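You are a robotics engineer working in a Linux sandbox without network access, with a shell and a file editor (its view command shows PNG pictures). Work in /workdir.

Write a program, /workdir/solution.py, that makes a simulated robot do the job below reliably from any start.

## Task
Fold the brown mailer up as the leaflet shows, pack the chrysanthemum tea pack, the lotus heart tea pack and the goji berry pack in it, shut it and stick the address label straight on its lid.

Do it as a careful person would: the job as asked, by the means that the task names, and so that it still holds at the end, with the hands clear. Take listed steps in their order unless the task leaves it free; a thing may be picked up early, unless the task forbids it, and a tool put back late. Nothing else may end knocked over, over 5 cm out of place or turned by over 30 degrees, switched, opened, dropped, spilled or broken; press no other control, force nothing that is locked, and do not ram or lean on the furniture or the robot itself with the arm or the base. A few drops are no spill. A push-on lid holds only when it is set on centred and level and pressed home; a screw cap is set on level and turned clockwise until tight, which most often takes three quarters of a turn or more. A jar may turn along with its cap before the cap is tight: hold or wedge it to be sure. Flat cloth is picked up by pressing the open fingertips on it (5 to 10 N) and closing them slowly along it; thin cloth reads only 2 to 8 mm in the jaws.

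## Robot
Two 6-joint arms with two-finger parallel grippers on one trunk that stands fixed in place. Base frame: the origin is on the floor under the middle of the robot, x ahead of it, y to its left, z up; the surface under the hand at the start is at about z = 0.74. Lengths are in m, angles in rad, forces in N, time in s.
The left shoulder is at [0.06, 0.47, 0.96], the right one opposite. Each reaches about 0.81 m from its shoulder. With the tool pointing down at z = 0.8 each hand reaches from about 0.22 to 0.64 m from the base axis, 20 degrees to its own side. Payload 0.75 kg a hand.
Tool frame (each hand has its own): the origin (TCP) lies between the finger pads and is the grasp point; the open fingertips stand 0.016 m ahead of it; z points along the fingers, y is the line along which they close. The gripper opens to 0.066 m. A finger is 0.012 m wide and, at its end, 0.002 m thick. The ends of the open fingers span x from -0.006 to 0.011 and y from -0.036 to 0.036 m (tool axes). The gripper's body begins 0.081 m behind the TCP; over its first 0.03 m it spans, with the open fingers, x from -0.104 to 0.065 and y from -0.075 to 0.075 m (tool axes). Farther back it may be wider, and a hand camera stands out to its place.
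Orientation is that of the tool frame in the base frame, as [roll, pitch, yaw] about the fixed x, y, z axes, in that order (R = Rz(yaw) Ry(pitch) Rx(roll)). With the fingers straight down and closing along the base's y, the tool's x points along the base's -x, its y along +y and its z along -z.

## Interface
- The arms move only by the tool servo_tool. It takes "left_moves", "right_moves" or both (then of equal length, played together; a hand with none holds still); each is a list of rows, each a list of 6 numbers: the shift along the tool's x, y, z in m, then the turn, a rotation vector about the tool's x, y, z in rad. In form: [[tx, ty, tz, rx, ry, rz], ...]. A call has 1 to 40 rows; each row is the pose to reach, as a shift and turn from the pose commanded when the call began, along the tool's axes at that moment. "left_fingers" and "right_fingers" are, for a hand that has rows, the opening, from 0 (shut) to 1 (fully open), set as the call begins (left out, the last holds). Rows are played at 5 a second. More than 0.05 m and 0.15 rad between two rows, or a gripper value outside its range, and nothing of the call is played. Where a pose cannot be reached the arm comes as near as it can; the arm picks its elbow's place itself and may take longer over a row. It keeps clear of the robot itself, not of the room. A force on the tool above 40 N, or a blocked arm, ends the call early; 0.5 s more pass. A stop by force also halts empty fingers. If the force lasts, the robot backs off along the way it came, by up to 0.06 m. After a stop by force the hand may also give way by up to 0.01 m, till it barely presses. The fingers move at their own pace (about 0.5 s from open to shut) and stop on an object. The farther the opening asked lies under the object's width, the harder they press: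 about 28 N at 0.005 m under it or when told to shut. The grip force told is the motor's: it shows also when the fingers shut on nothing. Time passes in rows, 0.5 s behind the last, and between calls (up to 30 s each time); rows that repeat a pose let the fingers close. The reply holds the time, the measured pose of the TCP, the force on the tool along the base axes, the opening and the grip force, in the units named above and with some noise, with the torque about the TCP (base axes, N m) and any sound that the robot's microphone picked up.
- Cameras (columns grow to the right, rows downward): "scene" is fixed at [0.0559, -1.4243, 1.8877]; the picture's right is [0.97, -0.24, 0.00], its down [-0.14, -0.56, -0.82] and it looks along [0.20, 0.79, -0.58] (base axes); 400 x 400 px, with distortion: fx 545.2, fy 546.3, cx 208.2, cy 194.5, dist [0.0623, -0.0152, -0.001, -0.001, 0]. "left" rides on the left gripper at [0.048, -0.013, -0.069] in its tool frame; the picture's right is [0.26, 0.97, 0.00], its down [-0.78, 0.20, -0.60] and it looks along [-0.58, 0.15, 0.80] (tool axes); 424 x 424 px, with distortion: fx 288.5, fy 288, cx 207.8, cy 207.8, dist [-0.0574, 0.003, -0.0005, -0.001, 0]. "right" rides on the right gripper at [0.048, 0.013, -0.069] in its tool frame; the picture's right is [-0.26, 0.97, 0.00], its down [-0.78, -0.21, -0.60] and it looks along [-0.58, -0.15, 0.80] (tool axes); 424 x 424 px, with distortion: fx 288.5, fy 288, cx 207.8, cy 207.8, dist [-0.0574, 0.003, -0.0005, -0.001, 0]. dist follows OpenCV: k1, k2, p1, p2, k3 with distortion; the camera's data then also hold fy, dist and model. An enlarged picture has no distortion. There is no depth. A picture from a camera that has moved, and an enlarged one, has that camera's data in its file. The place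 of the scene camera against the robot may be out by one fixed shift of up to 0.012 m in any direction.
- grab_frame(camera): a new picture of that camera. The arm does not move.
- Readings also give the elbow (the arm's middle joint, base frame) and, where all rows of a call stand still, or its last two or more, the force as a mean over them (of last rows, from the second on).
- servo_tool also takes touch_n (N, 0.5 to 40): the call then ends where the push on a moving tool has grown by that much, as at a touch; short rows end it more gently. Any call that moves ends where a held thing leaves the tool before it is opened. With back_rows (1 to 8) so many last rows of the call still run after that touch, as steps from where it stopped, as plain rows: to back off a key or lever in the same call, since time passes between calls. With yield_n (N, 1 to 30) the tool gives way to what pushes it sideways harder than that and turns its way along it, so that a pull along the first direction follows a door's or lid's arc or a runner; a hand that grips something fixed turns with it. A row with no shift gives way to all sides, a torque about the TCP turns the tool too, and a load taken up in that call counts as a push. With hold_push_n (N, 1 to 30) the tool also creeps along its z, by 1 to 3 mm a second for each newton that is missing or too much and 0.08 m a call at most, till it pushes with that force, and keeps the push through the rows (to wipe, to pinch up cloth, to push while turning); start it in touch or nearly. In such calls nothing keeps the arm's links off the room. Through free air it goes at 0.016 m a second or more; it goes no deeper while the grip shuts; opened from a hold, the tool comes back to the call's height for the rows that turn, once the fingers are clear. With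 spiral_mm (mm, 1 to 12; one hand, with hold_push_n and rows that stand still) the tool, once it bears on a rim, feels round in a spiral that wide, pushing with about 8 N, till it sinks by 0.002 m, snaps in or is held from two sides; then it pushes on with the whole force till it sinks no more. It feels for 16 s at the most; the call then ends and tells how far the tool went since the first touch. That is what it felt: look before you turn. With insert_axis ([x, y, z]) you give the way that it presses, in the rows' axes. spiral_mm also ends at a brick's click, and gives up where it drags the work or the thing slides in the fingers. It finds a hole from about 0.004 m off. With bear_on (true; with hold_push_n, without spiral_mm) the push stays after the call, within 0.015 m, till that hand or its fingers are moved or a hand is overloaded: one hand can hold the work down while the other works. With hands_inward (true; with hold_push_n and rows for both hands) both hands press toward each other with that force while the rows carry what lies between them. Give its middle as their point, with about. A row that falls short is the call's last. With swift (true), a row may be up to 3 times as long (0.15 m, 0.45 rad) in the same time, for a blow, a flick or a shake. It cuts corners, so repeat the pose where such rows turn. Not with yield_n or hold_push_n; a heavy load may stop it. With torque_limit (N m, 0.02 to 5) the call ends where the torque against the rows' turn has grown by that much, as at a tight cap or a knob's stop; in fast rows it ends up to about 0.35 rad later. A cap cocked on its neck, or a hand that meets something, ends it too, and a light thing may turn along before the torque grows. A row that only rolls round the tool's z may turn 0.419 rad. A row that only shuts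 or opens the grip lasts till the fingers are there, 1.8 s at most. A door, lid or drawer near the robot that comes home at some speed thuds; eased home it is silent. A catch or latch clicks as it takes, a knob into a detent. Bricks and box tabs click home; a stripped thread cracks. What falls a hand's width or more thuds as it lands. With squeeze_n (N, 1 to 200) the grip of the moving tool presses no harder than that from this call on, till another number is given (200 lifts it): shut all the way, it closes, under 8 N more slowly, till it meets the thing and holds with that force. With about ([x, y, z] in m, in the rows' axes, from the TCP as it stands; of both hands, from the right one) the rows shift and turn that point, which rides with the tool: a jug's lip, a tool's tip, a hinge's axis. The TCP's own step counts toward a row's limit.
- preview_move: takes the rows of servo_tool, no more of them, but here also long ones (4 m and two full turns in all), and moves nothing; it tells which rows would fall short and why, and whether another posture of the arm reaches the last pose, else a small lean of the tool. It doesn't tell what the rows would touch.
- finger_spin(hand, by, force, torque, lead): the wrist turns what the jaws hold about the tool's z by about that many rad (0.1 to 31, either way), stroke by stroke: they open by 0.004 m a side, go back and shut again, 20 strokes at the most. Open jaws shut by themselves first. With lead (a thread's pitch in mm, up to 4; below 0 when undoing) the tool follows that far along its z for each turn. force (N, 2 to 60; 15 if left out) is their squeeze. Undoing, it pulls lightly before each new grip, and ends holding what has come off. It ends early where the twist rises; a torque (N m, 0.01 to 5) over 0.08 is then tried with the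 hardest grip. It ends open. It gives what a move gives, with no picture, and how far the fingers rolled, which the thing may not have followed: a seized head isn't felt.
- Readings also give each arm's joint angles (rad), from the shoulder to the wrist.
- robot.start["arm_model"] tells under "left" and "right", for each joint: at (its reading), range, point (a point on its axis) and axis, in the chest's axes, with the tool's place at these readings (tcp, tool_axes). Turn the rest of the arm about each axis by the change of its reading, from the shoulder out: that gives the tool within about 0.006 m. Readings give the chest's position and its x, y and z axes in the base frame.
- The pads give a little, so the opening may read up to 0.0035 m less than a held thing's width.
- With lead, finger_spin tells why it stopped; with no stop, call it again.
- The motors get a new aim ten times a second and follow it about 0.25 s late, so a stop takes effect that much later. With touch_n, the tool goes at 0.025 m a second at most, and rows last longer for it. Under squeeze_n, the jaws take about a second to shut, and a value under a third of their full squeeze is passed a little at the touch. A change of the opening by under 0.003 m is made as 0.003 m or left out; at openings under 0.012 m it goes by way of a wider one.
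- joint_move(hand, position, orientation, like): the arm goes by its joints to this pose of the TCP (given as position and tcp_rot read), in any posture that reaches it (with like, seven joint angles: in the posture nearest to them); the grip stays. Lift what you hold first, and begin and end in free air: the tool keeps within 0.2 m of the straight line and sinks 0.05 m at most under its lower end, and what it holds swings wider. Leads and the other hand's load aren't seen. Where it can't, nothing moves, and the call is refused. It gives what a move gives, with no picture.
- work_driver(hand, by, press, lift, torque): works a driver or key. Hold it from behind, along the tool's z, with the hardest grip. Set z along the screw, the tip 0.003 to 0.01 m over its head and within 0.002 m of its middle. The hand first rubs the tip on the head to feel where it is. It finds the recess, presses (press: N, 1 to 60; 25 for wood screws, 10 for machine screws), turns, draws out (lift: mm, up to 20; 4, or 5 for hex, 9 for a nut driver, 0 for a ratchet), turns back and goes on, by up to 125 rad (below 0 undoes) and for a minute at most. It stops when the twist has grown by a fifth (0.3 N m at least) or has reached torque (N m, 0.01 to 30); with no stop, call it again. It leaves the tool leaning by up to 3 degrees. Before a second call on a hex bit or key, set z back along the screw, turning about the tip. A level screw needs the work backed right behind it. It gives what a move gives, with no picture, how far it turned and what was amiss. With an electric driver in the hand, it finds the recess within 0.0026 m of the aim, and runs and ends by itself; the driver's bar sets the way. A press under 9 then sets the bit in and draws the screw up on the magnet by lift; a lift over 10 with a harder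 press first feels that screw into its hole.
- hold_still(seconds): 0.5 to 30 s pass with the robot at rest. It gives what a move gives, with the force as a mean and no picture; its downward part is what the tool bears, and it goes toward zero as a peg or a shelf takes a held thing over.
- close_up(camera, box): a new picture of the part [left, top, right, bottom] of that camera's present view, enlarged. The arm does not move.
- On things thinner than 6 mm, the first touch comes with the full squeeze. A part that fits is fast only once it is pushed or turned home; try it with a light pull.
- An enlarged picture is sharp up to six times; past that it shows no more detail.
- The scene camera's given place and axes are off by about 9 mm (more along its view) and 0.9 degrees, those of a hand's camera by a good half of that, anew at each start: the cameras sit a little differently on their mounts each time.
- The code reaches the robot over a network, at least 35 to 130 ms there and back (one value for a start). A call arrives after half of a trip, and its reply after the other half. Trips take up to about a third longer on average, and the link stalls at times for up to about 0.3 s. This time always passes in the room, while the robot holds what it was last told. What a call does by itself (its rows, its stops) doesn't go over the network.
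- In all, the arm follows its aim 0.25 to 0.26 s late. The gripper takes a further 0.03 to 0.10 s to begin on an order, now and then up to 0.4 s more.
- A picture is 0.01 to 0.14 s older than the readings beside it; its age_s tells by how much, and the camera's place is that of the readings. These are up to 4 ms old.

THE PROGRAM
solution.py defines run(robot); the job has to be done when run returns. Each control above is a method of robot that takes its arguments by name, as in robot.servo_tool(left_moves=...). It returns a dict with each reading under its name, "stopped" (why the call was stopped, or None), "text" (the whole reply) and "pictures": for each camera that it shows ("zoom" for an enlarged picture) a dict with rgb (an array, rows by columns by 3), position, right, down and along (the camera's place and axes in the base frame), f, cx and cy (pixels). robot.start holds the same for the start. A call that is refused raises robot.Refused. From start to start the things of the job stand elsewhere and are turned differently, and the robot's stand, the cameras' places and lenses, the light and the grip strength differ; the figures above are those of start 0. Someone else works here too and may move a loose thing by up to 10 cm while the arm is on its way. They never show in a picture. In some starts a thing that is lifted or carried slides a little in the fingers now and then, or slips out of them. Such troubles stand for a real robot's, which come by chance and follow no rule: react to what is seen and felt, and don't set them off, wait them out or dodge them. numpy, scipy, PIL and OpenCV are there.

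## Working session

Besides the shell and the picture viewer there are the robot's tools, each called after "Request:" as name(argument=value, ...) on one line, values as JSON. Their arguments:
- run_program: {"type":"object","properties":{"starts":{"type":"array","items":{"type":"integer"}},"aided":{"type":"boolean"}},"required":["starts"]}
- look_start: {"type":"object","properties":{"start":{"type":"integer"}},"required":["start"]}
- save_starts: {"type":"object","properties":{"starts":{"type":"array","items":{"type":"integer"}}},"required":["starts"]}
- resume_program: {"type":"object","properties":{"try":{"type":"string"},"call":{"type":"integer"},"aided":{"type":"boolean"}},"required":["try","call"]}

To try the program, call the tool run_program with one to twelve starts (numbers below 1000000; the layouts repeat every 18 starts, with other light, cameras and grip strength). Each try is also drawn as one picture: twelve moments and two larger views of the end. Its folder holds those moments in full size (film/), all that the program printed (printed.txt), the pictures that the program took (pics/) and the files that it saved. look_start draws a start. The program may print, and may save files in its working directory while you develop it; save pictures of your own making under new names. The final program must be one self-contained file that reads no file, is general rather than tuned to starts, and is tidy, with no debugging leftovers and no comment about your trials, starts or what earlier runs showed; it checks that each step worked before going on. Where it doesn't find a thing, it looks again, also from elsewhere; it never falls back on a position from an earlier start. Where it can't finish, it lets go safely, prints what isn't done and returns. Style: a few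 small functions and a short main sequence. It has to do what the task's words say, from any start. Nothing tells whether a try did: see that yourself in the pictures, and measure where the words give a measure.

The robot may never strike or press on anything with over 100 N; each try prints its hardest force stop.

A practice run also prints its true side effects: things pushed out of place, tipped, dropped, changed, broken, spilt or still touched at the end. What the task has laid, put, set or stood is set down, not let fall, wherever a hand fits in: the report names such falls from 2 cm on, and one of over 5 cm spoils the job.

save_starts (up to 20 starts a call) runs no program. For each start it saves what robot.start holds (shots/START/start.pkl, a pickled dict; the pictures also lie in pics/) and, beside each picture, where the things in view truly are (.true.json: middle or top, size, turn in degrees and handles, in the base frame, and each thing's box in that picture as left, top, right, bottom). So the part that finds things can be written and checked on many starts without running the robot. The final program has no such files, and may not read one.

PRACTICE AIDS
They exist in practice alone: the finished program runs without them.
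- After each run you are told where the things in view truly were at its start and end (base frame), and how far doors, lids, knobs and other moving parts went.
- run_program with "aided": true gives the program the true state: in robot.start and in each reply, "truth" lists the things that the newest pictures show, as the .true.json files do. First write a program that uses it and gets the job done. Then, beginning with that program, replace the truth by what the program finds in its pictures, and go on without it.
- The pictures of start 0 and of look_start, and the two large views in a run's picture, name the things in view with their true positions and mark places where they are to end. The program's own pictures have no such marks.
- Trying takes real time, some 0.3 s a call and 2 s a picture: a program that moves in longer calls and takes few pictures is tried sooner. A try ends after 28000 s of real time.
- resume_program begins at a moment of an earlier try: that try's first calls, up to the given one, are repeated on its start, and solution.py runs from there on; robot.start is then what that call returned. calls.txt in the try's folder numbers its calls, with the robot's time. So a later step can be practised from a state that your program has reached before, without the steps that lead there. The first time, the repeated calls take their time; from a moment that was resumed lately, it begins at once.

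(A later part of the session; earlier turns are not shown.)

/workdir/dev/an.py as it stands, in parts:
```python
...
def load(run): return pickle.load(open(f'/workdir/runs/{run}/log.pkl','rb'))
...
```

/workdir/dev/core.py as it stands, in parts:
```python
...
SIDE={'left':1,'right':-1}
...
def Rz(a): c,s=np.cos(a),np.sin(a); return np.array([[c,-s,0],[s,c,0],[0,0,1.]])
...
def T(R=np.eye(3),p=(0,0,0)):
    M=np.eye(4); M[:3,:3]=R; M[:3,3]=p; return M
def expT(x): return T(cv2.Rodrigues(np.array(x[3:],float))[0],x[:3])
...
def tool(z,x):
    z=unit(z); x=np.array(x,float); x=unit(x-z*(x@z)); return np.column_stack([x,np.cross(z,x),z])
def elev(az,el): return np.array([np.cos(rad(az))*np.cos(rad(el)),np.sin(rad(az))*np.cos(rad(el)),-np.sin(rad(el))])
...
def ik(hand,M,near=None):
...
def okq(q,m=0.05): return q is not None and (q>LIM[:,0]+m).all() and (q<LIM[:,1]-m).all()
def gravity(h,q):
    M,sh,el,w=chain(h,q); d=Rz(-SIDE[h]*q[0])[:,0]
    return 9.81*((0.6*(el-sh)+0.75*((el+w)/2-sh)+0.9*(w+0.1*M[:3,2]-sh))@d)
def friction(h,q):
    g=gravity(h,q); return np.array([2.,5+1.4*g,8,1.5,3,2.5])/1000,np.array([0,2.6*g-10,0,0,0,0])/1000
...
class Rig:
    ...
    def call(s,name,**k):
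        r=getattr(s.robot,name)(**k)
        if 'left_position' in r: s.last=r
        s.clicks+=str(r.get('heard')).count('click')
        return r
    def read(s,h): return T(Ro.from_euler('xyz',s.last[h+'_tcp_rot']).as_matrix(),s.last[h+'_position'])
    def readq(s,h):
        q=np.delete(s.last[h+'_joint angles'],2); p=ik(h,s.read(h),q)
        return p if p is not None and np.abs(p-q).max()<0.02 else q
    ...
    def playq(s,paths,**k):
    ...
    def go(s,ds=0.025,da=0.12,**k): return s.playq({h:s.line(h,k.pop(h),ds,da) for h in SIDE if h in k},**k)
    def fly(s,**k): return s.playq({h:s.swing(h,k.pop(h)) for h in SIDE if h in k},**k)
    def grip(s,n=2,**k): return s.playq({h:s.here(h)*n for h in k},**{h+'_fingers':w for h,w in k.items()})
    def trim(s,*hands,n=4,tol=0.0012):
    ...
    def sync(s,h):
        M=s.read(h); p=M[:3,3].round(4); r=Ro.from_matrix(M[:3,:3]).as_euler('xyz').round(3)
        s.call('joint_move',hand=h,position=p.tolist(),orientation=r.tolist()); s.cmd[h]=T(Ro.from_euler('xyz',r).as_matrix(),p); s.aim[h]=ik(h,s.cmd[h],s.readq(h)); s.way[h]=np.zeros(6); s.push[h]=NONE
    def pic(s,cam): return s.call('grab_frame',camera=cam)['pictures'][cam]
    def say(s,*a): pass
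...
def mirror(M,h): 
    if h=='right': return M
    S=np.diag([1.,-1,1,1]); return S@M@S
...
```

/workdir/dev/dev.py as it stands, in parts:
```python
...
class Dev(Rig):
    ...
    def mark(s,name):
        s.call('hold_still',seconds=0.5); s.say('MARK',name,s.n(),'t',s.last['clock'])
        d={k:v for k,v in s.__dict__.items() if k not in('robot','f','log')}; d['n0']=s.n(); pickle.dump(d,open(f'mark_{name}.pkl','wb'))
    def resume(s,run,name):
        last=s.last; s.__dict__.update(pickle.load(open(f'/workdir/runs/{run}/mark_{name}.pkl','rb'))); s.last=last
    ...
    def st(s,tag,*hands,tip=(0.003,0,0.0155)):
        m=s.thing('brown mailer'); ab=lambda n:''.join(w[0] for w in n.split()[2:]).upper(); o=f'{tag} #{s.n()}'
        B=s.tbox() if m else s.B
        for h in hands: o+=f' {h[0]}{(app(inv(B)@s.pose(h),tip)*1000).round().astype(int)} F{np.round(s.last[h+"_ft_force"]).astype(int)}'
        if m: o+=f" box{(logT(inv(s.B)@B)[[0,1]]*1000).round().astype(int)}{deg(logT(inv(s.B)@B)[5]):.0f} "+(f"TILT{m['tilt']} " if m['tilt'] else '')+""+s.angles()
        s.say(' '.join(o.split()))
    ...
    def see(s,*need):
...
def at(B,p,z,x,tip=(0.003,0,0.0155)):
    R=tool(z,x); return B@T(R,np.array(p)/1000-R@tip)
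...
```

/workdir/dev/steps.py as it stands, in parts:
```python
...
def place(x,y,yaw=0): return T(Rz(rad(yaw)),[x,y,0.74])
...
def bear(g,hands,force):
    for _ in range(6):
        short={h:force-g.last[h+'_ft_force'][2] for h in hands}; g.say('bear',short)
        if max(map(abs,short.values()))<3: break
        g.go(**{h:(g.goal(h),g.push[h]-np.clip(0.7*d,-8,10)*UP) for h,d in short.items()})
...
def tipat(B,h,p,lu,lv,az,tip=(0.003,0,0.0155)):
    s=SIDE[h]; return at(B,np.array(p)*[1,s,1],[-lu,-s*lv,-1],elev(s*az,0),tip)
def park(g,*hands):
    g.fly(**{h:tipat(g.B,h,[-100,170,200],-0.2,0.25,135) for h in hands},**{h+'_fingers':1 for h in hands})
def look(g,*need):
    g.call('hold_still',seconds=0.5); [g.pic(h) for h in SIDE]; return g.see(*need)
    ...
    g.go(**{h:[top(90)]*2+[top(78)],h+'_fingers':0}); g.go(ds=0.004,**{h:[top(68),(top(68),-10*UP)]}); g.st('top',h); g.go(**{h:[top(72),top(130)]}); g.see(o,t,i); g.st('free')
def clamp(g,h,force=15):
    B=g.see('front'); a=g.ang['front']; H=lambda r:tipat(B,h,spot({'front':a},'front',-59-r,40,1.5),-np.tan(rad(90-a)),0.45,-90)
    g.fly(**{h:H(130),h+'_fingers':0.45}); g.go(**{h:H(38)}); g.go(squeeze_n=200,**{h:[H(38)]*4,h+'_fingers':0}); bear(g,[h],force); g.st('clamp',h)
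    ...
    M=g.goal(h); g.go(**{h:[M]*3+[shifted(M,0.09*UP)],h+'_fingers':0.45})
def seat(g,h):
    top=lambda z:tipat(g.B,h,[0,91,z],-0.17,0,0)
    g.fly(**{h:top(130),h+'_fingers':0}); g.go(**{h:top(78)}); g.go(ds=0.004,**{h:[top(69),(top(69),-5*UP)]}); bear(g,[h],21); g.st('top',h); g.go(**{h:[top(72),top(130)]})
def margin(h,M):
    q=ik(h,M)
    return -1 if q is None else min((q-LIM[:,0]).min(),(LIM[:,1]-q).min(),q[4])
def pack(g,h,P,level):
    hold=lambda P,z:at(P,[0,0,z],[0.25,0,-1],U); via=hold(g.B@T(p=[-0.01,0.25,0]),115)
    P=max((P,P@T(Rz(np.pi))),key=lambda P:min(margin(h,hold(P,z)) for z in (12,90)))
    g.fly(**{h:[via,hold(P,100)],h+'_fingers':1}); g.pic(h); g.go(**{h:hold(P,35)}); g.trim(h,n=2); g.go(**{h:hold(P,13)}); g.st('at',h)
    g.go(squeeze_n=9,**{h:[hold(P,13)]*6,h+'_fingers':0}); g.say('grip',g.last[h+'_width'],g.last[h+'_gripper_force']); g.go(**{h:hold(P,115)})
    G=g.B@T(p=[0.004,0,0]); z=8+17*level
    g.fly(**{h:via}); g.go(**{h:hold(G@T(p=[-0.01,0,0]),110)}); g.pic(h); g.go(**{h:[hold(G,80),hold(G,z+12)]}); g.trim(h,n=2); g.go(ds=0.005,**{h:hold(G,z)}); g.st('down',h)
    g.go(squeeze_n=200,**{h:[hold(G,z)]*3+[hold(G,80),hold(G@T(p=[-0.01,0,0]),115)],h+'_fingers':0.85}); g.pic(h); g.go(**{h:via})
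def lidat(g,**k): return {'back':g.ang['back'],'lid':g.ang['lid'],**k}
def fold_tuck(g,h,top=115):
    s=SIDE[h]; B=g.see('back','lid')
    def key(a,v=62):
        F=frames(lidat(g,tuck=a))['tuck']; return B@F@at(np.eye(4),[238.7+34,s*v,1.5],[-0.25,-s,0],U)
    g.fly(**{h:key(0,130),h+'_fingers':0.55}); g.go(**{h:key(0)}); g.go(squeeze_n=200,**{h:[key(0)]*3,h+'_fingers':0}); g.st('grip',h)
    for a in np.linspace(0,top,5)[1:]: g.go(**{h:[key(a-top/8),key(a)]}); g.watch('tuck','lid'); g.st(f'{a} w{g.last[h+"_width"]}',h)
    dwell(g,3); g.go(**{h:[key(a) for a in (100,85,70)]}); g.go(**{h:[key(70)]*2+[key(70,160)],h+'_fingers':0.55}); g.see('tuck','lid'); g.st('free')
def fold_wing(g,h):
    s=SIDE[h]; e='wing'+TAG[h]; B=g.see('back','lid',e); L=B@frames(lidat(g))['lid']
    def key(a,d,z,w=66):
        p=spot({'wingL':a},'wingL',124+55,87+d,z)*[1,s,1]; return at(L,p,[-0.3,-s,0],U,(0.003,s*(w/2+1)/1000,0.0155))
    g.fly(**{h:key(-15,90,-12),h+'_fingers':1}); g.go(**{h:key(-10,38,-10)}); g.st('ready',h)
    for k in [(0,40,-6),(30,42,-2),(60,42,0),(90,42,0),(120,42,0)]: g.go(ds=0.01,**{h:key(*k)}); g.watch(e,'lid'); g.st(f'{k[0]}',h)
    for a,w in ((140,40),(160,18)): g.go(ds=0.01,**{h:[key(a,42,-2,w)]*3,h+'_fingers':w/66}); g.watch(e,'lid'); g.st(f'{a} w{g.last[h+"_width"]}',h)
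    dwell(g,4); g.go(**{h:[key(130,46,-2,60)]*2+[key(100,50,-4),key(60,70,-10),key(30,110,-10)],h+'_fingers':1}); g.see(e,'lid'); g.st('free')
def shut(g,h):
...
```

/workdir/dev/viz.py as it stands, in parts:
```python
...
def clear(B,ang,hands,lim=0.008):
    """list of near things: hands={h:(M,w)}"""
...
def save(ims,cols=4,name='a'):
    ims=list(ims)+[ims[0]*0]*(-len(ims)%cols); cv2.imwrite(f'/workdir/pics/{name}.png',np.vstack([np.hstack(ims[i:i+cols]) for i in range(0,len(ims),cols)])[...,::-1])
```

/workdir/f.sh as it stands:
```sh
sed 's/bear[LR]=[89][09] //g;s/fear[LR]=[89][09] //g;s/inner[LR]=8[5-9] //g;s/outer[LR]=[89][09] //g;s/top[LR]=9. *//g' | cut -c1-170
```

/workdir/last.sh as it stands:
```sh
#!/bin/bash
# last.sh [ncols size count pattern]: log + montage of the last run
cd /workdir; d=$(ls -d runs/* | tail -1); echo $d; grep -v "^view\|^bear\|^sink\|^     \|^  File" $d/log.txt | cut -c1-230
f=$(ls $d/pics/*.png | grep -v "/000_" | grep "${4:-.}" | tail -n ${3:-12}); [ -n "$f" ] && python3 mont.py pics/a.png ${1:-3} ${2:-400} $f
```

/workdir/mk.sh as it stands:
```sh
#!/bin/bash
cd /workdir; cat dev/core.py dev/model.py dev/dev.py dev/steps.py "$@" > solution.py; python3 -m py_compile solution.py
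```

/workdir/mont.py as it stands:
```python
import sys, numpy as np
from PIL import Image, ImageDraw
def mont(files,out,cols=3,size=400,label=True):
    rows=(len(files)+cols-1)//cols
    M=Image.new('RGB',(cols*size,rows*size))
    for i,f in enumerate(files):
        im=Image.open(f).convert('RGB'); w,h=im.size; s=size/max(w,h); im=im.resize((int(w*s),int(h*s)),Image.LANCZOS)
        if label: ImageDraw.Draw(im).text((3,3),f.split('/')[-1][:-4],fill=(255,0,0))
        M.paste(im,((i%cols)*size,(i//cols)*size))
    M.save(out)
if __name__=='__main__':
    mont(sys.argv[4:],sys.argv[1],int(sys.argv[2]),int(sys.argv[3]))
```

```bash
cd /workdir; python3 - <<'E'
s=open('dev/steps.py').read()
s=s.replace("return at(L,p,[-0.3,-s,0],U,(0.003,s*(w/2+1)/1000,0.0155))","return at(L,p,[-0.3,-s,0],-U,(0.003,-s*(w/2+1)/1000,0.0155))")
s=s.replace("[238.7+34,s*v,1.5],[-0.25,-s,0],U)","[238.7+42,s*v,1.5],[-0.25,-s,0],U)").replace("def fold_tuck(g,h,top=115)","def fold_tuck(g,h,top=108)").replace("((140,40),(160,18))","((135,42),(152,26))")
a=s.index('def clamp('); b=s.index('def seat')
s=s[:a]+'''def wall(g,h,z,lu=-0.08): return tipat(g.B,h,[-59,28,z],lu,0.15,-90)
def clamp(g,h,force=15):
    g.see(); g.fly(**{h:wall(g,h,110,-0.2),h+'_fingers':0.3}); g.go(**{h:[wall(g,h,70,-0.2),wall(g,h,30)]}); g.st('in',h); g.go(squeeze_n=200,**{h:[wall(g,h,30)]*4,h+'_fingers':0}); bear(g,[h],force); g.st('clamp',h)
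def unclamp(g,h):
    g.go(**{h:[wall(g,h,30)]*3+[wall(g,h,70,-0.25),wall(g,h,110,-0.25)],h+'_fingers':0.3})
'''+s[b:]
a=s.index('def pack(g'); b=s.index('def lidat')
s=s[:a]+'''def over(P,z,v=0,u=0): return at(P,[u,v,z],[0.25,0,-1],U)
def pack(g,h,P,v):
    via=over(g.B,115,250,-10); P=max((P,P@T(Rz(np.pi))),key=lambda P:min(margin(h,over(P,z)) for z in (12,90)))
    g.fly(**{h:[via,over(P,100)],h+'_fingers':1}); g.pic(h); g.go(**{h:over(P,40)}); g.trim(h,n=2); g.go(**{h:over(P,15)}); g.st('at',h)
    g.go(squeeze_n=9,**{h:[over(P,15)]*6,h+'_fingers':0}); g.say('grip',g.last[h+'_width'],g.last[h+'_gripper_force']); g.go(**{h:over(P,115)})
    G=lambda z,u=4:over(g.B,z,v,u)
    g.fly(**{h:via}); g.go(**{h:G(110,-6)}); g.pic(h); g.go(**{h:[G(80),G(35)]}); g.trim(h,n=2); g.go(ds=0.008,**{h:G(10)}); g.st('down',h)
    g.go(squeeze_n=200,**{h:[G(10)]*3+[G(80),G(115,-6)],h+'_fingers':51/66}); g.pic(h)
def spread(g,h):
    G=lambda z,u=4:over(g.B,z,0,u)
    g.go(**{h:[G(80),G(35)],h+'_fingers':0}); g.trim(h,n=2); g.go(**{h:G(9)}); g.st('gap',h)
    for w in (30,48): g.grip(1,**{h:w/66})
    g.go(**{h:[G(80),G(115,-6)]}); g.pic(h)
'''+s[b:]
open('dev/steps.py','w').write(s)
E
cat > dev/e.py <<'E'
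def main(g):
    g.resume('050_start3','sideR'); import sys; sys.path.insert(0,'/workdir/dev'); import plan; plan.ROOM.clear(); seat(g,'right'); park(g,'right')
    for v,(x,y,a) in zip((-35,35,0),[(.521,.203,-4),(.532,.29,-11),(.543,.378,-5)]):
        pack(g,'left',g.fix@place(x,y,a),v)
        if v>0: spread(g,'left')
        g.go(left=over(g.B,115,250,-10))
    park(g,'left'); look(g); g.mark('packed')
    clamp(g,'right'); fold_wing(g,'left'); park(g,'left'); unclamp(g,'right'); park(g,'right'); g.mark('wingL')
    clamp(g,'left'); fold_wing(g,'right'); g.mark('wingR'); fold_tuck(g,'right'); park(g,'right'); unclamp(g,'left'); park(g,'left'); look(g,'lid'); g.mark('open')
    shut(g,'left'); park(g,*SIDE); look(g); g.mark('shut')
E
./mk.sh dev/e.py
```

```text
(no output)
```

Request:
resume_program(try="050_start3", call=405, aided=true)

```text
start 3: the program ran to its end; ended at 809 s after 227 calls; force stops 0; side effects: tp box front is still touched; picture: runs/055_start3/film.png
truly, at the start (base frame, m): brown mailer middle [0.328, -0.001, 0.741], turned -94.0 degrees; chrysanthemum tea pack middle [0.521, 0.203, 0.756], turned -4.0 degrees; brown mailer inside top [0.332, -0.001, 0.743], turned -94.0 degrees; lotus heart tea pack middle [0.532, 0.29, 0.756], turned -11.0 degrees; goji berry pack middle [0.543, 0.378, 0.756], turned -5.0 degrees; address label middle [0.382, -0.39, 0.815], turned -79.0 degrees; brown mailer left inner wall middle [0.34, 0.201, 0.742], turned to -0.0 degrees (shut 90.0, open 0.0); brown mailer left wall top middle [0.338, 0.165, 0.742], turned to -0.0 degrees (shut 90.0, open 0.0); brown mailer left outer wall middle [0.336, 0.13, 0.741], turned to 0.0 degrees (shut 90.0, open 0.0); brown mailer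 right front ear middle [0.23, -0.117, 0.741], turned to -0.0 degrees (shut 90.0, open 0.0); brown mailer right outer wall middle [0.32, -0.132, 0.741], turned to 0.0 degrees (shut 90.0, open 0.0); brown mailer front wall middle [0.237, 0.005, 0.741], turned to 0.0 degrees (shut 90.0, open 0.0); brown mailer right wall top middle [0.318, -0.168, 0.741], turned to -0.0 degrees (shut 90.0, open 0.0); brown mailer left back ear middle [0.425, 0.114, 0.741], turned to 0.0 degrees (shut 90.0, open 0.0); brown mailer left front ear middle [0.245, 0.125, 0.741], turned to -0.0 degrees (shut 90.0, open 0.0); brown mailer right inner wall middle [0.316, -0.203, 0.741], turned to -0.0 degrees (shut 90.0, open 0.0)
truly, at the end (base frame, m): brown mailer middle [0.235, 0.029, 0.741], turned -90.0 degrees; chrysanthemum tea pack middle [0.243, -0.022, 0.751], turned 5.0 degrees; brown mailer inside top [0.239, 0.029, 0.743], turned -90.0 degrees; lotus heart tea pack middle [0.244, 0.089, 0.751], turned 177.0 degrees; goji berry pack middle [0.538, 0.314, 0.756], turned 3.0 degrees; address label middle [0.382, -0.39, 0.815], turned -79.0 degrees; brown mailer tuck flap middle [0.218, 0.029, 0.917], turned to 55.1 degrees (shut 90.0, open 0.0); brown mailer left lid wing middle [0.267, 0.14, 0.859], turned to 7.1 degrees (shut 90.0, open 0.0); brown mailer lid middle [0.27, 0.029, 0.859], turned to 22.4 degrees (shut 90.0, open 0.0); brown mailer left wall top middle [0.235, 0.124, 0.806], turned to 91.9 degrees (shut 90.0, open 0.0); brown mailer left inner wall middle [0.235, 0.12, 0.774], turned to 87.5 degrees (shut 90.0, open 0.0); brown mailer left outer wall middle [0.235, 0.127, 0.774], turned to 89.6 degrees (shut 90.0, open 0.0); brown mailer right lid wing middle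 [0.247, -0.06, 0.85], turned to 86.2 degrees (shut 90.0, open 0.0); brown mailer front wall middle [0.176, 0.029, 0.774], turned to 90.1 degrees (shut 90.0, open 0.0); brown mailer right wall top middle [0.234, -0.066, 0.806], turned to 93.3 degrees (shut 90.0, open 0.0); brown mailer back wall middle [0.293, 0.029, 0.774], turned to 91.0 degrees (shut 90.0, open 0.0)
truly, parts that move: brown mailer left inner wall turns from 90 (shut) to 0 (open) degrees: -0 at the start, -0 to 87.5 on the way, 87.5 at the end; brown mailer left wall top turns from 90 (shut) to 0 (open) degrees: -0 at the start, -0 to 92.4 on the way, 91.9 at the end; brown mailer left outer wall turns from 90 (shut) to 0 (open) degrees: 0 at the start, 0 to 89.6 on the way, 89.6 at the end; brown mailer right front ear turns from 90 (shut) to 0 (open) degrees: -0 at the start, -0 to 89.5 on the way, 89.5 at the end; brown mailer right outer wall turns from 90 (shut) to 0 (open) degrees: 0 at the start, 0 to 89.7 on the way, 89.6 at the end; brown mailer front wall turns from 90 (shut) to 0 (open) degrees: 0 at the start, 0 to 91.1 on the way, 90.1 at the end; brown mailer right wall top turns from 90 (shut) to 0 (open) degrees: -0 at the start, -0 to 94.9 on the way, 93.3 at the end; brown mailer left back ear turns from 90 (shut) to 0 (open) degrees: 0 at the start, 0 to 89.5 on the way, 89.5 at the end
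```

```bash
cd /workdir; ./last.sh 6 260 18 "zoom" | ./f.sh | sed 's/back=[89][09] //;s/front=[89][09] //' | tail -70
```

```text
grip 0.0441 6.3
down #430 l[ 6 -30 10] F[ 1 -4 1] box[-1 -5]0 
at #439 l[217 323 16] F[ 2 -1 1] box[-1 -5]0 
grip 0.0439 8.1
down #448 l[ 7 38 12] F[0 0 2] box[-1 -5]0 
gap #453 l[3 8 6] F[-4 7 3] box[-1 -5]0 
at #464 l[231 409 13] F[-7 2 2] box[-1 -6]1 
grip 0.0004 0.0
down #473 l[6 8 8] F[-4 8 2] box[-1 -6]1 
MARK packed 482 t 646.0
in #485 r[-58 -24 42] F[-2 -4 1] box[0 0]0 
clamp #488 r[-63 -24 42] F[-2 -2 14] box[5 2]0 TILT4 
unseen {'wingL'}
FLY? 494 {'l.fing-wingL': -4}
ready #496 l[112 122 122] F[-5 3 2] box[ 1 -1]0 TILT2 front=88 wingL=-4
0 #498 l[105 125 131] F[ 5 -3 -4] box[ 1 -1]0 TILT3 front=88 wingL=-4
30 #500 l[ 82 125 132] F[ 5 0 -3] box[ 1 -1]0 TILT4 lid=3 wingL=9
60 #502 l[ 68 110 133] F[ 6 0 -4] box[ 0 -1]0 TILT6 back=91 front=91 lid=6 wingL=22
90 #504 l[ 67 95 125] F[ 1 11 5] box[ 0 -1]0 TILT6 back=91 front=91 lid=16 wingL=22
120 #506 l[ 68 88 123] F[ 0 19 6] box[ 4 -5]-3 TILT6 back=91 lid=18 wingL=25
135 w0.0411 #508 l[ 59 77 124] F[ 4 11 2] box[ 4 -5]-3 TILT6 back=91 front=91 lid=19 wingL=24
152 w0.0256 #510 l[ 57 66 124] F[-1 10 5] box[ 4 -5]-3 TILT7 back=91 front=91 lid=17 wingL=24
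free #513 box[0 0]0 TILT5 back=91 lid=8 wingL=10
MARK wingL 517 t 687.4
in #520 l[-57 29 32] F[-2 6 2] box[0 0]0 back=91 lid=7 
clamp #523 l[-62 28 31] F[-4 6 13] box[ 5 -1]-1 TILT4 back=91 lid=7 
unseen {'wingR'}
FLY? 529 {'r.fing-wingR': -5}
ready #531 r[ 104 -123 139] F[ 6 1 -2] box[0 0]1 TILT2 lid=7 wingR=-4
0 #533 r[ 93 -125 136] F[ 5 1 -3] box[0 0]1 TILT3 lid=3 
30 #535 r[ 70 -125 134] F[ 6 0 -3] box[0 0]1 TILT4 back=91 lid=6 wingR=14
60 #537 r[ 55 -112 131] F[ 6 -3 -2] box[0 0]1 TILT6 back=91 front=91 lid=10 wingR=33
90 #539 r[ 49 -91 131] F[ 5 -3 0] box[0 0]1 TILT6 back=91 front=91 lid=7 wingR=92
120 #541 r[ 48 -67 130] F[-4 -4 2] box[0 0]1 TILT4 back=95 wingR=128
135 w0.042 #543 r[ 42 -60 130] F[ 5 0 -1] box[0 0]1 TILT3 back=92 lid=-2 wingR=132
152 w0.0262 #545 r[ 42 -52 131] F[-3 -5 2] box[0 0]1 TILT2 back=92 front=88 wingR=148
free #548 box[0 0]0 TILT2 front=88 wingR=86
MARK wingR 549 t 717.9
grip #553 r[ 62 -62 232] F[-5 -4 0] box[0 0]0 TILT2 front=88 lid=-4 wingR=86
27.0 w0.002 #555 r[ 39 -62 226] F[ 4 2 -3] box[1 1]1 TILT1 front=87 tuck=22 wingR=86
54.0 w0.002 #557 r[ 24 -62 215] F[ 0 -1 1] box[2 2]1 TILT2 front=88 tuck=50 wingR=86
81.0 w0.002 #559 r[ 17 -61 197] F[ 0 -2 0] box[2 2]1 TILT2 back=88 front=88 lid=-2 tuck=78 wingR=86
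108.0 w0.0024 #561 r[ 11 -61 175] F[-7 -4 3] box[4 3]2 TILT1 back=88 front=87 lid=3 tuck=98 wingR=87
unseen {'tuck'}
free #569 box[0 0]0 TILT3 front=88 lid=-2 wingR=86
MARK open 577 t 752.5
FLY? 577 {'r.fing-wingR': -4}
held #582 r[ -2 -94 71] F[ 0 0 17] box[ 5 -1]3 tuck=56 wingL=10 wingR=86
ready #585 l[ 84 37 161] F[ 2 -1 2] box[0 0]-0 tuck=56 wingL=10 wingR=86
lid 0 #587 l[ 62 35 174] F[ 8 -7 0] r[ -1 -95 71] F[ 0 2 17] box[0 0]-0 tuck=56 wingL=10 wingR=86
lid 15 #589 l[ 40 33 172] F[ 9 -6 0] r[ -1 -95 71] F[-1 2 18] box[0 0]-0 back=91 lid=10 tuck=56 wingL=10 wingR=86
lid 30 #591 l[ 19 33 165] F[ 8 -5 2] r[ -1 -95 71] F[ 1 2 18] box[0 0]-0 back=91 lid=22 tuck=56 wingL=10 wingR=86
lid 45 #593 l[ -1 32 150] F[ 7 -5 0] r[ -2 -95 70] F[ 0 0 17] box[0 0]-0 back=91 lid=37 tuck=56 wingL=10 wingR=87
lid 57 #595 l[-13 33 137] F[ 6 -5 1] r[ -1 -95 70] F[ 0 0 17] box[0 0]-0 back=91 lid=46 tuck=56 wingL=5 wingR=88
tuck 55.6 #600 l[ 31 -13 136] F[ 4 -4 0] r[-24 -92 124] F[-3 -4 2] box[-47 49]-6 lid=30 tuck=55 wingL=7 wingR=91
tuck 90 #602 l[ 25 -22 136] F[ 4 -3 0] r[-13 -97 107] F[0 1 2] box[-41 57]-4 lid=28 tuck=56 wingL=7 wingR=89
tuck 105 #604 l[ 26 -23 136] F[ 4 -4 -2] r[ -2 -99 102] F[1 2 2] box[-41 58]-4 lid=28 tuck=56 wingL=7 wingR=88
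tuck 118 #606 l[ 27 -23 136] F[ 3 -3 -1] r[ 8 -99 102] F[1 0 3] box[-42 58]-4 lid=27 tuck=56 wingL=7 wingR=87
in 63 #608 l[ 25 -26 126] F[ 2 -2 4] r[ 5 -100 96] F[1 1 2] box[-44 61]-4 back=91 lid=31 tuck=56 wingL=7 wingR=88
in 69 #610 l[ 28 -26 112] F[ 6 -1 9] r[ 0 -100 91] F[-3 -3 4] box[-45 61]-4 back=91 lid=36 tuck=56 wingL=7 wingR=87
left #612 l[ 43 -25 101] F[ 1 -1 2] box[-67 63]-5 back=91 lid=28 tuck=55 wingL=7 wingR=86
MARK tucked 613 t 787.5
lid 78 #615 l[ 48 -24 87] F[ 3 -1 8] box[-77 64]-6 back=91 lid=33 tuck=55 wingL=7 wingR=86
lid 86 #617 l[ 53 -24 77] F[ 3 -2 8] box[-82 65]-8 back=91 lid=40 tuck=55 wingR=88
lid 90 #619 l[ 60 -23 69] F[2 1 7] box[-89 66]-9 back=91 lid=42 tuck=55 wingR=88
home #622 l[ 60 -22 69] F[ 4 -2 14] box[-89 66]-9 back=91 lid=43 tuck=55 wingR=88
free #624 box[-97 66]-9 back=91 lid=22 tuck=55 wingL=7 wingR=86
free #626 box[-97 66]-9 back=91 lid=22 tuck=55 wingL=7 wingR=86
FLY? 626 {'l.fing-tuck': -9, 'l.rail-tuck': 3}
MARK shut 632 t 808.9
```

```bash
cd /workdir; cat > dev/fr.py <<'E'
import sys,glob,pickle; sys.path.insert(0,'/workdir/dev')
from core import *
np.set_printoptions(precision=1,suppress=True,linewidth=200)
D=[]
for d in sorted(glob.glob('runs/0[2-5]*')):
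    try: L=pickle.load(open(d+'/log.pkl','rb'))
    except Exception: continue
    for i,(n,k,r) in enumerate(L[1:-1],1):
        if n!='servo_tool' or r['stopped'] or 'out of reach' in r['text'] or 'cmd' not in r: continue
        for h in SIDE:
            if h+'_moves' not in k: continue
            q=np.delete(r['state'][h+'_joint angles'],2); q0=np.delete(L[i-1][2].get('state',L[i-1][2])[h+'_joint angles'],2)
            R=T(Ro.from_euler('xyz',r['state'][h+'_tcp_rot']).as_matrix(),r['state'][h+'_position']); p=ik(h,R,q)
            if p is None or np.abs(p-q).max()>.02: continue
            Q=[ik(h,r['cmd'][h]@expT(m),q) for m in [[0]*6]+k[h+'_moves']]
            if any(x is None for x in Q): continue
            Q=np.array(Q); dq=Q[-1]-Q[max(-len(Q),-4)]; last=Q[-1]-Q[-2]
            way=np.where((np.abs(dq)>0.05)&(dq*last>0),np.sign(dq),0)
            nxt=L[i+1]; hq=np.full(6,np.nan)
            free=R[2,3]>0.85 and len(Q)>3
            D.append(np.r_[SIDE[h],free,gravity(h,q),way,(Q[-1]-p)*1000,last*1000,q])
D=np.array(D); np.save('dev/fr.npy',D)
for s in (1,-1):
  for j in range(6):
    for w in (-1,1):
        m=(D[:,0]==s)&(D[:,1]==1)&(D[:,3+j]==w); e=D[m,9+j]; g=D[m,2]; v=D[m,15+j]
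        A=np.c_[np.ones(m.sum()),g-5,v/50]; x=np.zeros(3); W=np.ones(len(e))
        for it in range(10): x=np.linalg.lstsq(A*W[:,None],e*W,rcond=None)[0]; W=1/np.sqrt(1+((e-A@x)/2)**2)
        F,sag=friction('left',np.array([0,.4,1.7,0,1,0])); print(s,j,w,m.sum(),x,'mad',np.median(np.abs(e-A@x)).round(1),np.percentile(e,[10,50,90]))
print(np.percentile(D[:,2],[5,50,95]))
for r,n in (('050_start3','sideR'),('055_start3','packed'),('052_start3','packed')):
    m=pickle.load(open(f'runs/{r}/mark_{n}.pkl','rb')); print(r,{h:(m['lag'][h]*1000).round().tolist() for h in SIDE})
E
python3 dev/fr.py
```

```text
1 0 -1 35 [ 0.6 -0.7  4.7] mad 1.7 [-9.8 -4.3  0.7]
1 0 1 32 [ 2.1 -0.5  3.5] mad 3.3 [-0.2  4.6 12.6]
1 1 -1 80 [-31.   -1.8   2.2] mad 5.4 [-45.4 -34.2 -20.2]
1 1 1 53 [-1.5 -2.1  8.5] mad 3.6 [-6.7  1.  13.4]
1 2 -1 56 [-25.6   5.8   1.5] mad 5.7 [-22.4 -11.    5. ]
1 2 1 60 [4.2 1.7 4.9] mad 3.4 [ 1.6  9.  18.2]
1 3 -1 26 [-2.6  1.5  2.2] mad 2.5 [-14.1  -4.5   0.5]
1 3 1 34 [ 8.3 -1.1 -1.3] mad 2.5 [-3.8  5.1 12.6]
1 4 -1 35 [-0.2 -2.7 -0.5] mad 3.4 [-12.   -2.7   3.1]
1 4 1 63 [ 6.3 -1.4 -0.9] mad 5.1 [-7.   1.6  9.5]
1 5 -1 47 [11.7 -1.8  5.9] mad 8.6 [-28.8  -2.   10. ]
1 5 1 68 [-4.4  0.3  6. ] mad 4.7 [-5.   6.7 15.3]
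-1 0 -1 44 [-2.5  0.   3.2] mad 2.1 [-8.3 -4.4 -0.9]
-1 0 1 30 [ 6.   0.3 -1.2] mad 2.7 [ 1.7  6.2 14.3]
-1 1 -1 80 [-28.8  -4.    1.7] mad 4.1 [-43.9 -28.4  -7.1]
-1 1 1 48 [ 0.3 -1.3 -0.9] mad 5.5 [-10.2   0.1  14.2]
-1 2 -1 52 [-12.8  -0.2   1.5] mad 5.5 [-26.4 -14.6  -4.1]
-1 2 1 61 [2.  1.3 1.9] mad 2.9 [-3.1  3.4 12.1]
-1 3 -1 34 [-2.4  0.6  1. ] mad 3.5 [-10.5  -3.5   1.9]
-1 3 1 35 [1.7 1.  3.1] mad 2.4 [-0.8  5.7 15.3]
-1 4 -1 27 [-4.3  0.8  5.3] mad 2.0 [-9.5 -6.   3.4]
-1 4 1 52 [5.9 0.1 0.5] mad 3.5 [-3.6  6.5 12.5]
-1 5 -1 52 [-2.8 -0.5  1.5] mad 3.9 [-17.7  -5.2   2.6]
-1 5 1 61 [ 8.2 -0.8 -0.5] mad 3.9 [-1.7  6.  14.8]
[4.6 7.5 9.6]
050_start3 {'left': [[0.0, -14.0, -5.0, 0.0, -11.0, -6.0], [-0.0, -3.0, 1.0, 9.0, -4.0, -3.0]], 'right': [[1.0, -18.0, -1.0, 3.0, 1.0, 4.0], [2.0, -17.0, -4.0, 2.0, -2.0, -3.0]]}
055_start3 {'left': [[-1.0, -19.0, -4.0, 1.0, 6.0, -6.0], [-4.0, 6.0, -10.0, -9.0, 1.0, -1.0]], 'right': [[1.0, -18.0, -1.0, 3.0, 1.0, 4.0], [2.0, -17.0, -4.0, 2.0, -2.0, -3.0]]}
052_start3 {'left': [[1.0, -17.0, 9.0, -1.0, 4.0, -6.0], [1.0, -2.0, 2.0, -8.0, -2.0, 5.0]], 'right': [[1.0, -18.0, -1.0, 3.0, 1.0, 4.0], [2.0, -17.0, -4.0, 2.0, -2.0, -3.0]]}
```

```bash
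cd /workdir; cat > dev/e.py <<'E'
def main(g):
    global friction
    friction=lambda h,q:(np.zeros(6),np.zeros(6)); [g.sync(h) for h in SIDE]; D=[]; rng=np.random.default_rng(1); n=0
    while n<16:
        p=[rng.uniform(.26,.46),rng.uniform(-.4,-.16),rng.uniform(.93,1.03)]; M=T(tool([rng.uniform(-.5,.3),rng.uniform(-.2,.9),-1],elev(rng.choice([90,135,180,250]),0)),p); q=ik('right',M)
        if not okq(q,0.25) or q[4]<0.35: continue
        n+=1; Q={h:ik(h,mirror(M,h)) for h in SIDE}; sg=rng.choice([-1,1],6)
        for w in (sg,-sg):
            g.fly(**{h:Q[h]-0.07*w for h in SIDE}); g.playq({h:[(Q[h]-0.07*w*t,NONE) for t in (.66,.33,0)] for h in SIDE}); a={h:g.readq(h) for h in SIDE}; g.call('hold_still',seconds=1.5)
            D+=[np.r_[SIDE[h],Q[h],w,Q[h]-a[h],Q[h]-g.readq(h),g.last[h+'_ft_force'],g.last[h+'_moment']] for h in SIDE]
    np.save('D.npy',D)
E
./mk.sh dev/e.py
```

```text
(no output)
```

Request:
run_program(starts=[3,4,5], aided=true)

```text
start 3: the program ran to its end; ended at 162 s after 98 calls; force stops 0; side effects: none; picture: runs/056_start3/film.png
truly, at the start (base frame, m): brown mailer middle [0.328, -0.001, 0.741], turned -94.0 degrees; chrysanthemum tea pack middle [0.521, 0.203, 0.756], turned -4.0 degrees; brown mailer inside top [0.332, -0.001, 0.743], turned -94.0 degrees; lotus heart tea pack middle [0.532, 0.29, 0.756], turned -11.0 degrees; goji berry pack middle [0.543, 0.378, 0.756], turned -5.0 degrees; address label middle [0.382, -0.39, 0.815], turned -79.0 degrees; brown mailer left inner wall middle [0.34, 0.201, 0.742], turned to -0.0 degrees (shut 90.0, open 0.0); brown mailer left wall top middle [0.338, 0.165, 0.742], turned to -0.0 degrees (shut 90.0, open 0.0); brown mailer left outer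 wall middle [0.336, 0.13, 0.741], turned to 0.0 degrees (shut 90.0, open 0.0); brown mailer right front ear middle [0.23, -0.117, 0.741], turned to -0.0 degrees (shut 90.0, open 0.0); brown mailer right outer wall middle [0.32, -0.132, 0.741], turned to 0.0 degrees (shut 90.0, open 0.0); brown mailer front wall middle [0.237, 0.005, 0.741], turned to 0.0 degrees (shut 90.0, open 0.0); brown mailer right wall top middle [0.318, -0.168, 0.741], turned to -0.0 degrees (shut 90.0, open 0.0); brown mailer left back ear middle [0.425, 0.114, 0.741], turned to 0.0 degrees (shut 90.0, open 0.0); brown mailer left front ear middle [0.245, 0.125, 0.741], turned to -0.0 degrees (shut 90.0, open 0.0); brown mailer right inner wall middle [0.316, -0.203, 0.741], turned to -0.0 degrees (shut 90.0, open 0.0)
truly, at the end (base frame, m): brown mailer middle [0.328, -0.001, 0.741], turned -94.0 degrees; chrysanthemum tea pack middle [0.521, 0.203, 0.756], turned -4.0 degrees; brown mailer inside top [0.332, -0.001, 0.743], turned -94.0 degrees; lotus heart tea pack middle [0.532, 0.29, 0.756], turned -11.0 degrees; goji berry pack middle [0.543, 0.378, 0.756], turned -5.0 degrees; address label middle [0.382, -0.39, 0.815], turned -79.0 degrees; label feeder middle [0.422, -0.383, 0.777], turned -79.0 degrees; brown mailer left inner wall middle [0.34, 0.201, 0.742], turned to -0.0 degrees (shut 90.0, open 0.0); brown mailer right inner wall middle [0.316, -0.203, 0.741], turned to -0.0 degrees (shut 90.0, open 0.0); brown mailer left wall top middle [0.338, 0.165, 0.742], turned to -0.0 degrees (shut 90.0, open 0.0); brown mailer right wall top middle [0.318, -0.168, 0.741], turned to -0.0 degrees (shut 90.0, open 0.0); brown mailer left outer wall middle [0.336, 0.13, 0.741], turned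 to 0.0 degrees (shut 90.0, open 0.0); brown mailer right outer wall middle [0.32, -0.132, 0.741], turned to 0.0 degrees (shut 90.0, open 0.0); brown mailer left front ear middle [0.245, 0.125, 0.741], turned to -0.0 degrees (shut 90.0, open 0.0); tea board middle [0.532, 0.29, 0.744], turned -7.0 degrees; brown mailer right back ear middle [0.41, -0.128, 0.741], turned to 0.0 degrees (shut 90.0, open 0.0)
truly, parts that move: brown mailer left inner wall turns from 90 (shut) to 0 (open) degrees: -0 at the start, -0 to -0 on the way, -0 at the end; brown mailer left wall top turns from 90 (shut) to 0 (open) degrees: -0 at the start, -0 to -0 on the way, -0 at the end; brown mailer left outer wall turns from 90 (shut) to 0 (open) degrees: 0 at the start, 0 to 0 on the way, 0 at the end; brown mailer right front ear turns from 90 (shut) to 0 (open) degrees: -0 at the start, -0 to -0 on the way, -0 at the end; brown mailer right outer wall turns from 90 (shut) to 0 (open) degrees: 0 at the start, 0 to 0 on the way, 0 at the end; brown mailer front wall turns from 90 (shut) to 0 (open) degrees: 0 at the start, 0 to 0 on the way, 0 at the end; brown mailer right wall top turns from 90 (shut) to 0 (open) degrees: -0 at the start, -0 to -0 on the way, -0 at the end; brown mailer left back ear turns from 90 (shut) to 0 (open) degrees: 0 at the start, 0 to 0 on the way, 0 at the end

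start 4: the program ran to its end; ended at 167 s after 98 calls; force stops 0; side effects: none; picture: runs/056_start4/film.png
truly, at the start (base frame, m): brown mailer middle [0.327, 0.01, 0.741], turned -65.0 degrees; chrysanthemum tea pack middle [0.429, 0.374, 0.756], turned -33.0 degrees; brown mailer inside top [0.331, 0.011, 0.743], turned -65.0 degrees; lotus heart tea pack middle [0.48, 0.445, 0.756], turned -40.0 degrees; goji berry pack middle [0.532, 0.516, 0.756], turned -34.0 degrees; address label middle [0.311, -0.344, 0.815], turned -86.0 degrees; brown mailer front wall middle [0.245, -0.03, 0.741], turned to 0.0 degrees (shut 90.0, open 0.0); brown mailer left front ear middle [0.194, 0.08, 0.741], turned to -0.0 degrees (shut 90.0, open 0.0); brown mailer left outer wall middle [0.271, 0.128, 0.741], turned to 0.0 degrees (shut 90.0, open 0.0); brown mailer back wall middle [0.41, 0.049, 0.741], turned to -0.0 degrees (shut 90.0, open 0.0); brown mailer right front ear middle [0.298, -0.139, 0.741], turned to -0.0 degrees (shut 90.0, open 0.0); brown mailer right outer wall middle [0.384, -0.109, 0.741], turned to 0.0 degrees (shut 90.0, open 0.0); brown mailer left wall top middle [0.256, 0.16, 0.742], turned to -0.0 degrees (shut 90.0, open 0.0); brown mailer left back ear middle [0.357, 0.158, 0.741], turned to 0.0 degrees (shut 90.0, open 0.0); brown mailer right wall top middle [0.399, -0.141, 0.741], turned to -0.0 degrees (shut 90.0, open 0.0); brown mailer right back ear middle [0.461, -0.061, 0.741], turned to 0.0 degrees (shut 90.0, open 0.0)
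truly, at the end (base frame, m): brown mailer middle [0.327, 0.01, 0.741], turned -65.0 degrees; chrysanthemum tea pack middle [0.429, 0.374, 0.756], turned -33.0 degrees; lotus heart tea pack middle [0.48, 0.445, 0.756], turned -40.0 degrees; goji berry pack middle [0.532, 0.516, 0.756], turned -34.0 degrees; address label middle [0.311, -0.344, 0.815], turned -86.0 degrees; label feeder middle [0.352, -0.341, 0.777], turned -86.0 degrees; brown mailer left inner wall middle [0.24, 0.192, 0.742], turned to -0.0 degrees (shut 90.0, open 0.0); brown mailer left back ear middle [0.357, 0.158, 0.741], turned to 0.0 degrees (shut 90.0, open 0.0); brown mailer left wall top middle [0.256, 0.16, 0.742], turned to -0.0 degrees (shut 90.0, open 0.0); brown mailer right inner wall middle [0.414, -0.173, 0.741], turned to -0.0 degrees (shut 90.0, open 0.0); brown mailer left lid wing middle [0.444, 0.188, 0.741], turned to 0.0 degrees (shut 90.0, open 0.0); brown mailer right front ear middle [0.298, -0.139, 0.741], turned to -0.0 degrees (shut 90.0, open 0.0); brown mailer left outer wall middle [0.271, 0.128, 0.741], turned to 0.0 degrees (shut 90.0, open 0.0); tea board middle [0.48, 0.445, 0.744], turned -36.0 degrees; brown mailer right wall top middle [0.399, -0.141, 0.741], turned to -0.0 degrees (shut 90.0, open 0.0); brown mailer right outer wall middle [0.384, -0.109, 0.741], turned to 0.0 degrees (shut 90.0, open 0.0)
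truly, parts that move: brown mailer front wall turns from 90 (shut) to 0 (open) degrees: 0 at the start, 0 to 0 on the way, 0 at the end; brown mailer left front ear turns from 90 (shut) to 0 (open) degrees: -0 at the start, -0 to -0 on the way, -0 at the end; brown mailer left outer wall turns from 90 (shut) to 0 (open) degrees: 0 at the start, 0 to 0 on the way, 0 at the end; brown mailer back wall turns from 90 (shut) to 0 (open) degrees: -0 at the start, -0 to -0 on the way, -0 at the end; brown mailer right front ear turns from 90 (shut) to 0 (open) degrees: -0 at the start, -0 to -0 on the way, -0 at the end; brown mailer right outer wall turns from 90 (shut) to 0 (open) degrees: 0 at the start, 0 to 0 on the way, 0 at the end; brown mailer left wall top turns from 90 (shut) to 0 (open) degrees: -0 at the start, -0 to -0 on the way, -0 at the end; brown mailer left back ear turns from 90 (shut) to 0 (open) degrees: 0 at the start, 0 to 0 on the way, 0 at the end

start 5: the program ran to its end; ended at 168 s after 98 calls; force stops 0; side effects: none; picture: runs/056_start5/film.png
truly, at the start (base frame, m): brown mailer middle [0.277, -0.013, 0.741], turned -90.0 degrees; chrysanthemum tea pack middle [0.399, 0.431, 0.756], turned -136.0 degrees; brown mailer inside top [0.281, -0.013, 0.743], turned -90.0 degrees; lotus heart tea pack middle [0.457, 0.364, 0.756], turned -143.0 degrees; goji berry pack middle [0.514, 0.297, 0.756], turned -137.0 degrees; address label middle [0.308, -0.415, 0.815], turned -121.0 degrees; brown mailer back wall middle [0.369, -0.012, 0.741], turned to -0.0 degrees (shut 90.0, open 0.0); brown mailer front wall middle [0.186, -0.013, 0.741], turned to 0.0 degrees (shut 90.0, open 0.0); brown mailer right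 outer wall middle [0.278, -0.144, 0.741], turned to 0.0 degrees (shut 90.0, open 0.0); tea board middle [0.457, 0.364, 0.744], turned -139.0 degrees; brown mailer left outer wall middle [0.277, 0.118, 0.741], turned to 0.0 degrees (shut 90.0, open 0.0); brown mailer right back ear middle [0.368, -0.133, 0.741], turned to 0.0 degrees (shut 90.0, open 0.0); brown mailer left back ear middle [0.367, 0.109, 0.741], turned to 0.0 degrees (shut 90.0, open 0.0); brown mailer right front ear middle [0.188, -0.134, 0.741], turned to -0.0 degrees (shut 90.0, open 0.0); brown mailer left front ear middle [0.187, 0.108, 0.741], turned to -0.0 degrees (shut 90.0, open 0.0); brown mailer right wall top middle [0.278, -0.179, 0.741], turned to -0.0 degrees (shut 90.0, open 0.0)
truly, at the end (base frame, m): brown mailer middle [0.277, -0.013, 0.741], turned -90.0 degrees; chrysanthemum tea pack middle [0.399, 0.431, 0.756], turned -136.0 degrees; lotus heart tea pack middle [0.457, 0.364, 0.756], turned -143.0 degrees; goji berry pack middle [0.514, 0.297, 0.756], turned -137.0 degrees; address label middle [0.308, -0.415, 0.815], turned -121.0 degrees; label feeder middle [0.343, -0.435, 0.777], turned -121.0 degrees; brown mailer right inner wall middle [0.278, -0.215, 0.741], turned to -0.0 degrees (shut 90.0, open 0.0); brown mailer right wall top middle [0.278, -0.179, 0.741], turned to -0.0 degrees (shut 90.0, open 0.0); tea board middle [0.457, 0.364, 0.744], turned -139.0 degrees; brown mailer left inner wall middle [0.277, 0.19, 0.742], turned to -0.0 degrees (shut 90.0, open 0.0); brown mailer right outer wall middle [0.278, -0.144, 0.741], turned to 0.0 degrees (shut 90.0, open 0.0); brown mailer left wall top middle [0.277, 0.154, 0.742], turned to -0.0 degrees (shut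 90.0, open 0.0); brown mailer right back ear middle [0.368, -0.133, 0.741], turned to 0.0 degrees (shut 90.0, open 0.0); brown mailer left outer wall middle [0.277, 0.118, 0.741], turned to 0.0 degrees (shut 90.0, open 0.0); brown mailer left back ear middle [0.367, 0.109, 0.741], turned to 0.0 degrees (shut 90.0, open 0.0); brown mailer right front ear middle [0.188, -0.134, 0.741], turned to -0.0 degrees (shut 90.0, open 0.0)
truly, parts that move: brown mailer back wall turns from 90 (shut) to 0 (open) degrees: -0 at the start, -0 to -0 on the way, -0 at the end; brown mailer front wall turns from 90 (shut) to 0 (open) degrees: 0 at the start, 0 to 0 on the way, 0 at the end; brown mailer right outer wall turns from 90 (shut) to 0 (open) degrees: 0 at the start, 0 to 0 on the way, 0 at the end; brown mailer left outer wall turns from 90 (shut) to 0 (open) degrees: 0 at the start, 0 to 0 on the way, 0 at the end; brown mailer right back ear turns from 90 (shut) to 0 (open) degrees: 0 at the start, 0 to 0 on the way, 0 at the end; brown mailer left back ear turns from 90 (shut) to 0 (open) degrees: 0 at the start, 0 to 0 on the way, 0 at the end; brown mailer right front ear turns from 90 (shut) to 0 (open) degrees: -0 at the start, -0 to -0 on the way, -0 at the end; brown mailer left front ear turns from 90 (shut) to 0 (open) degrees: -0 at the start, -0 to -0 on the way, -0 at the end
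```

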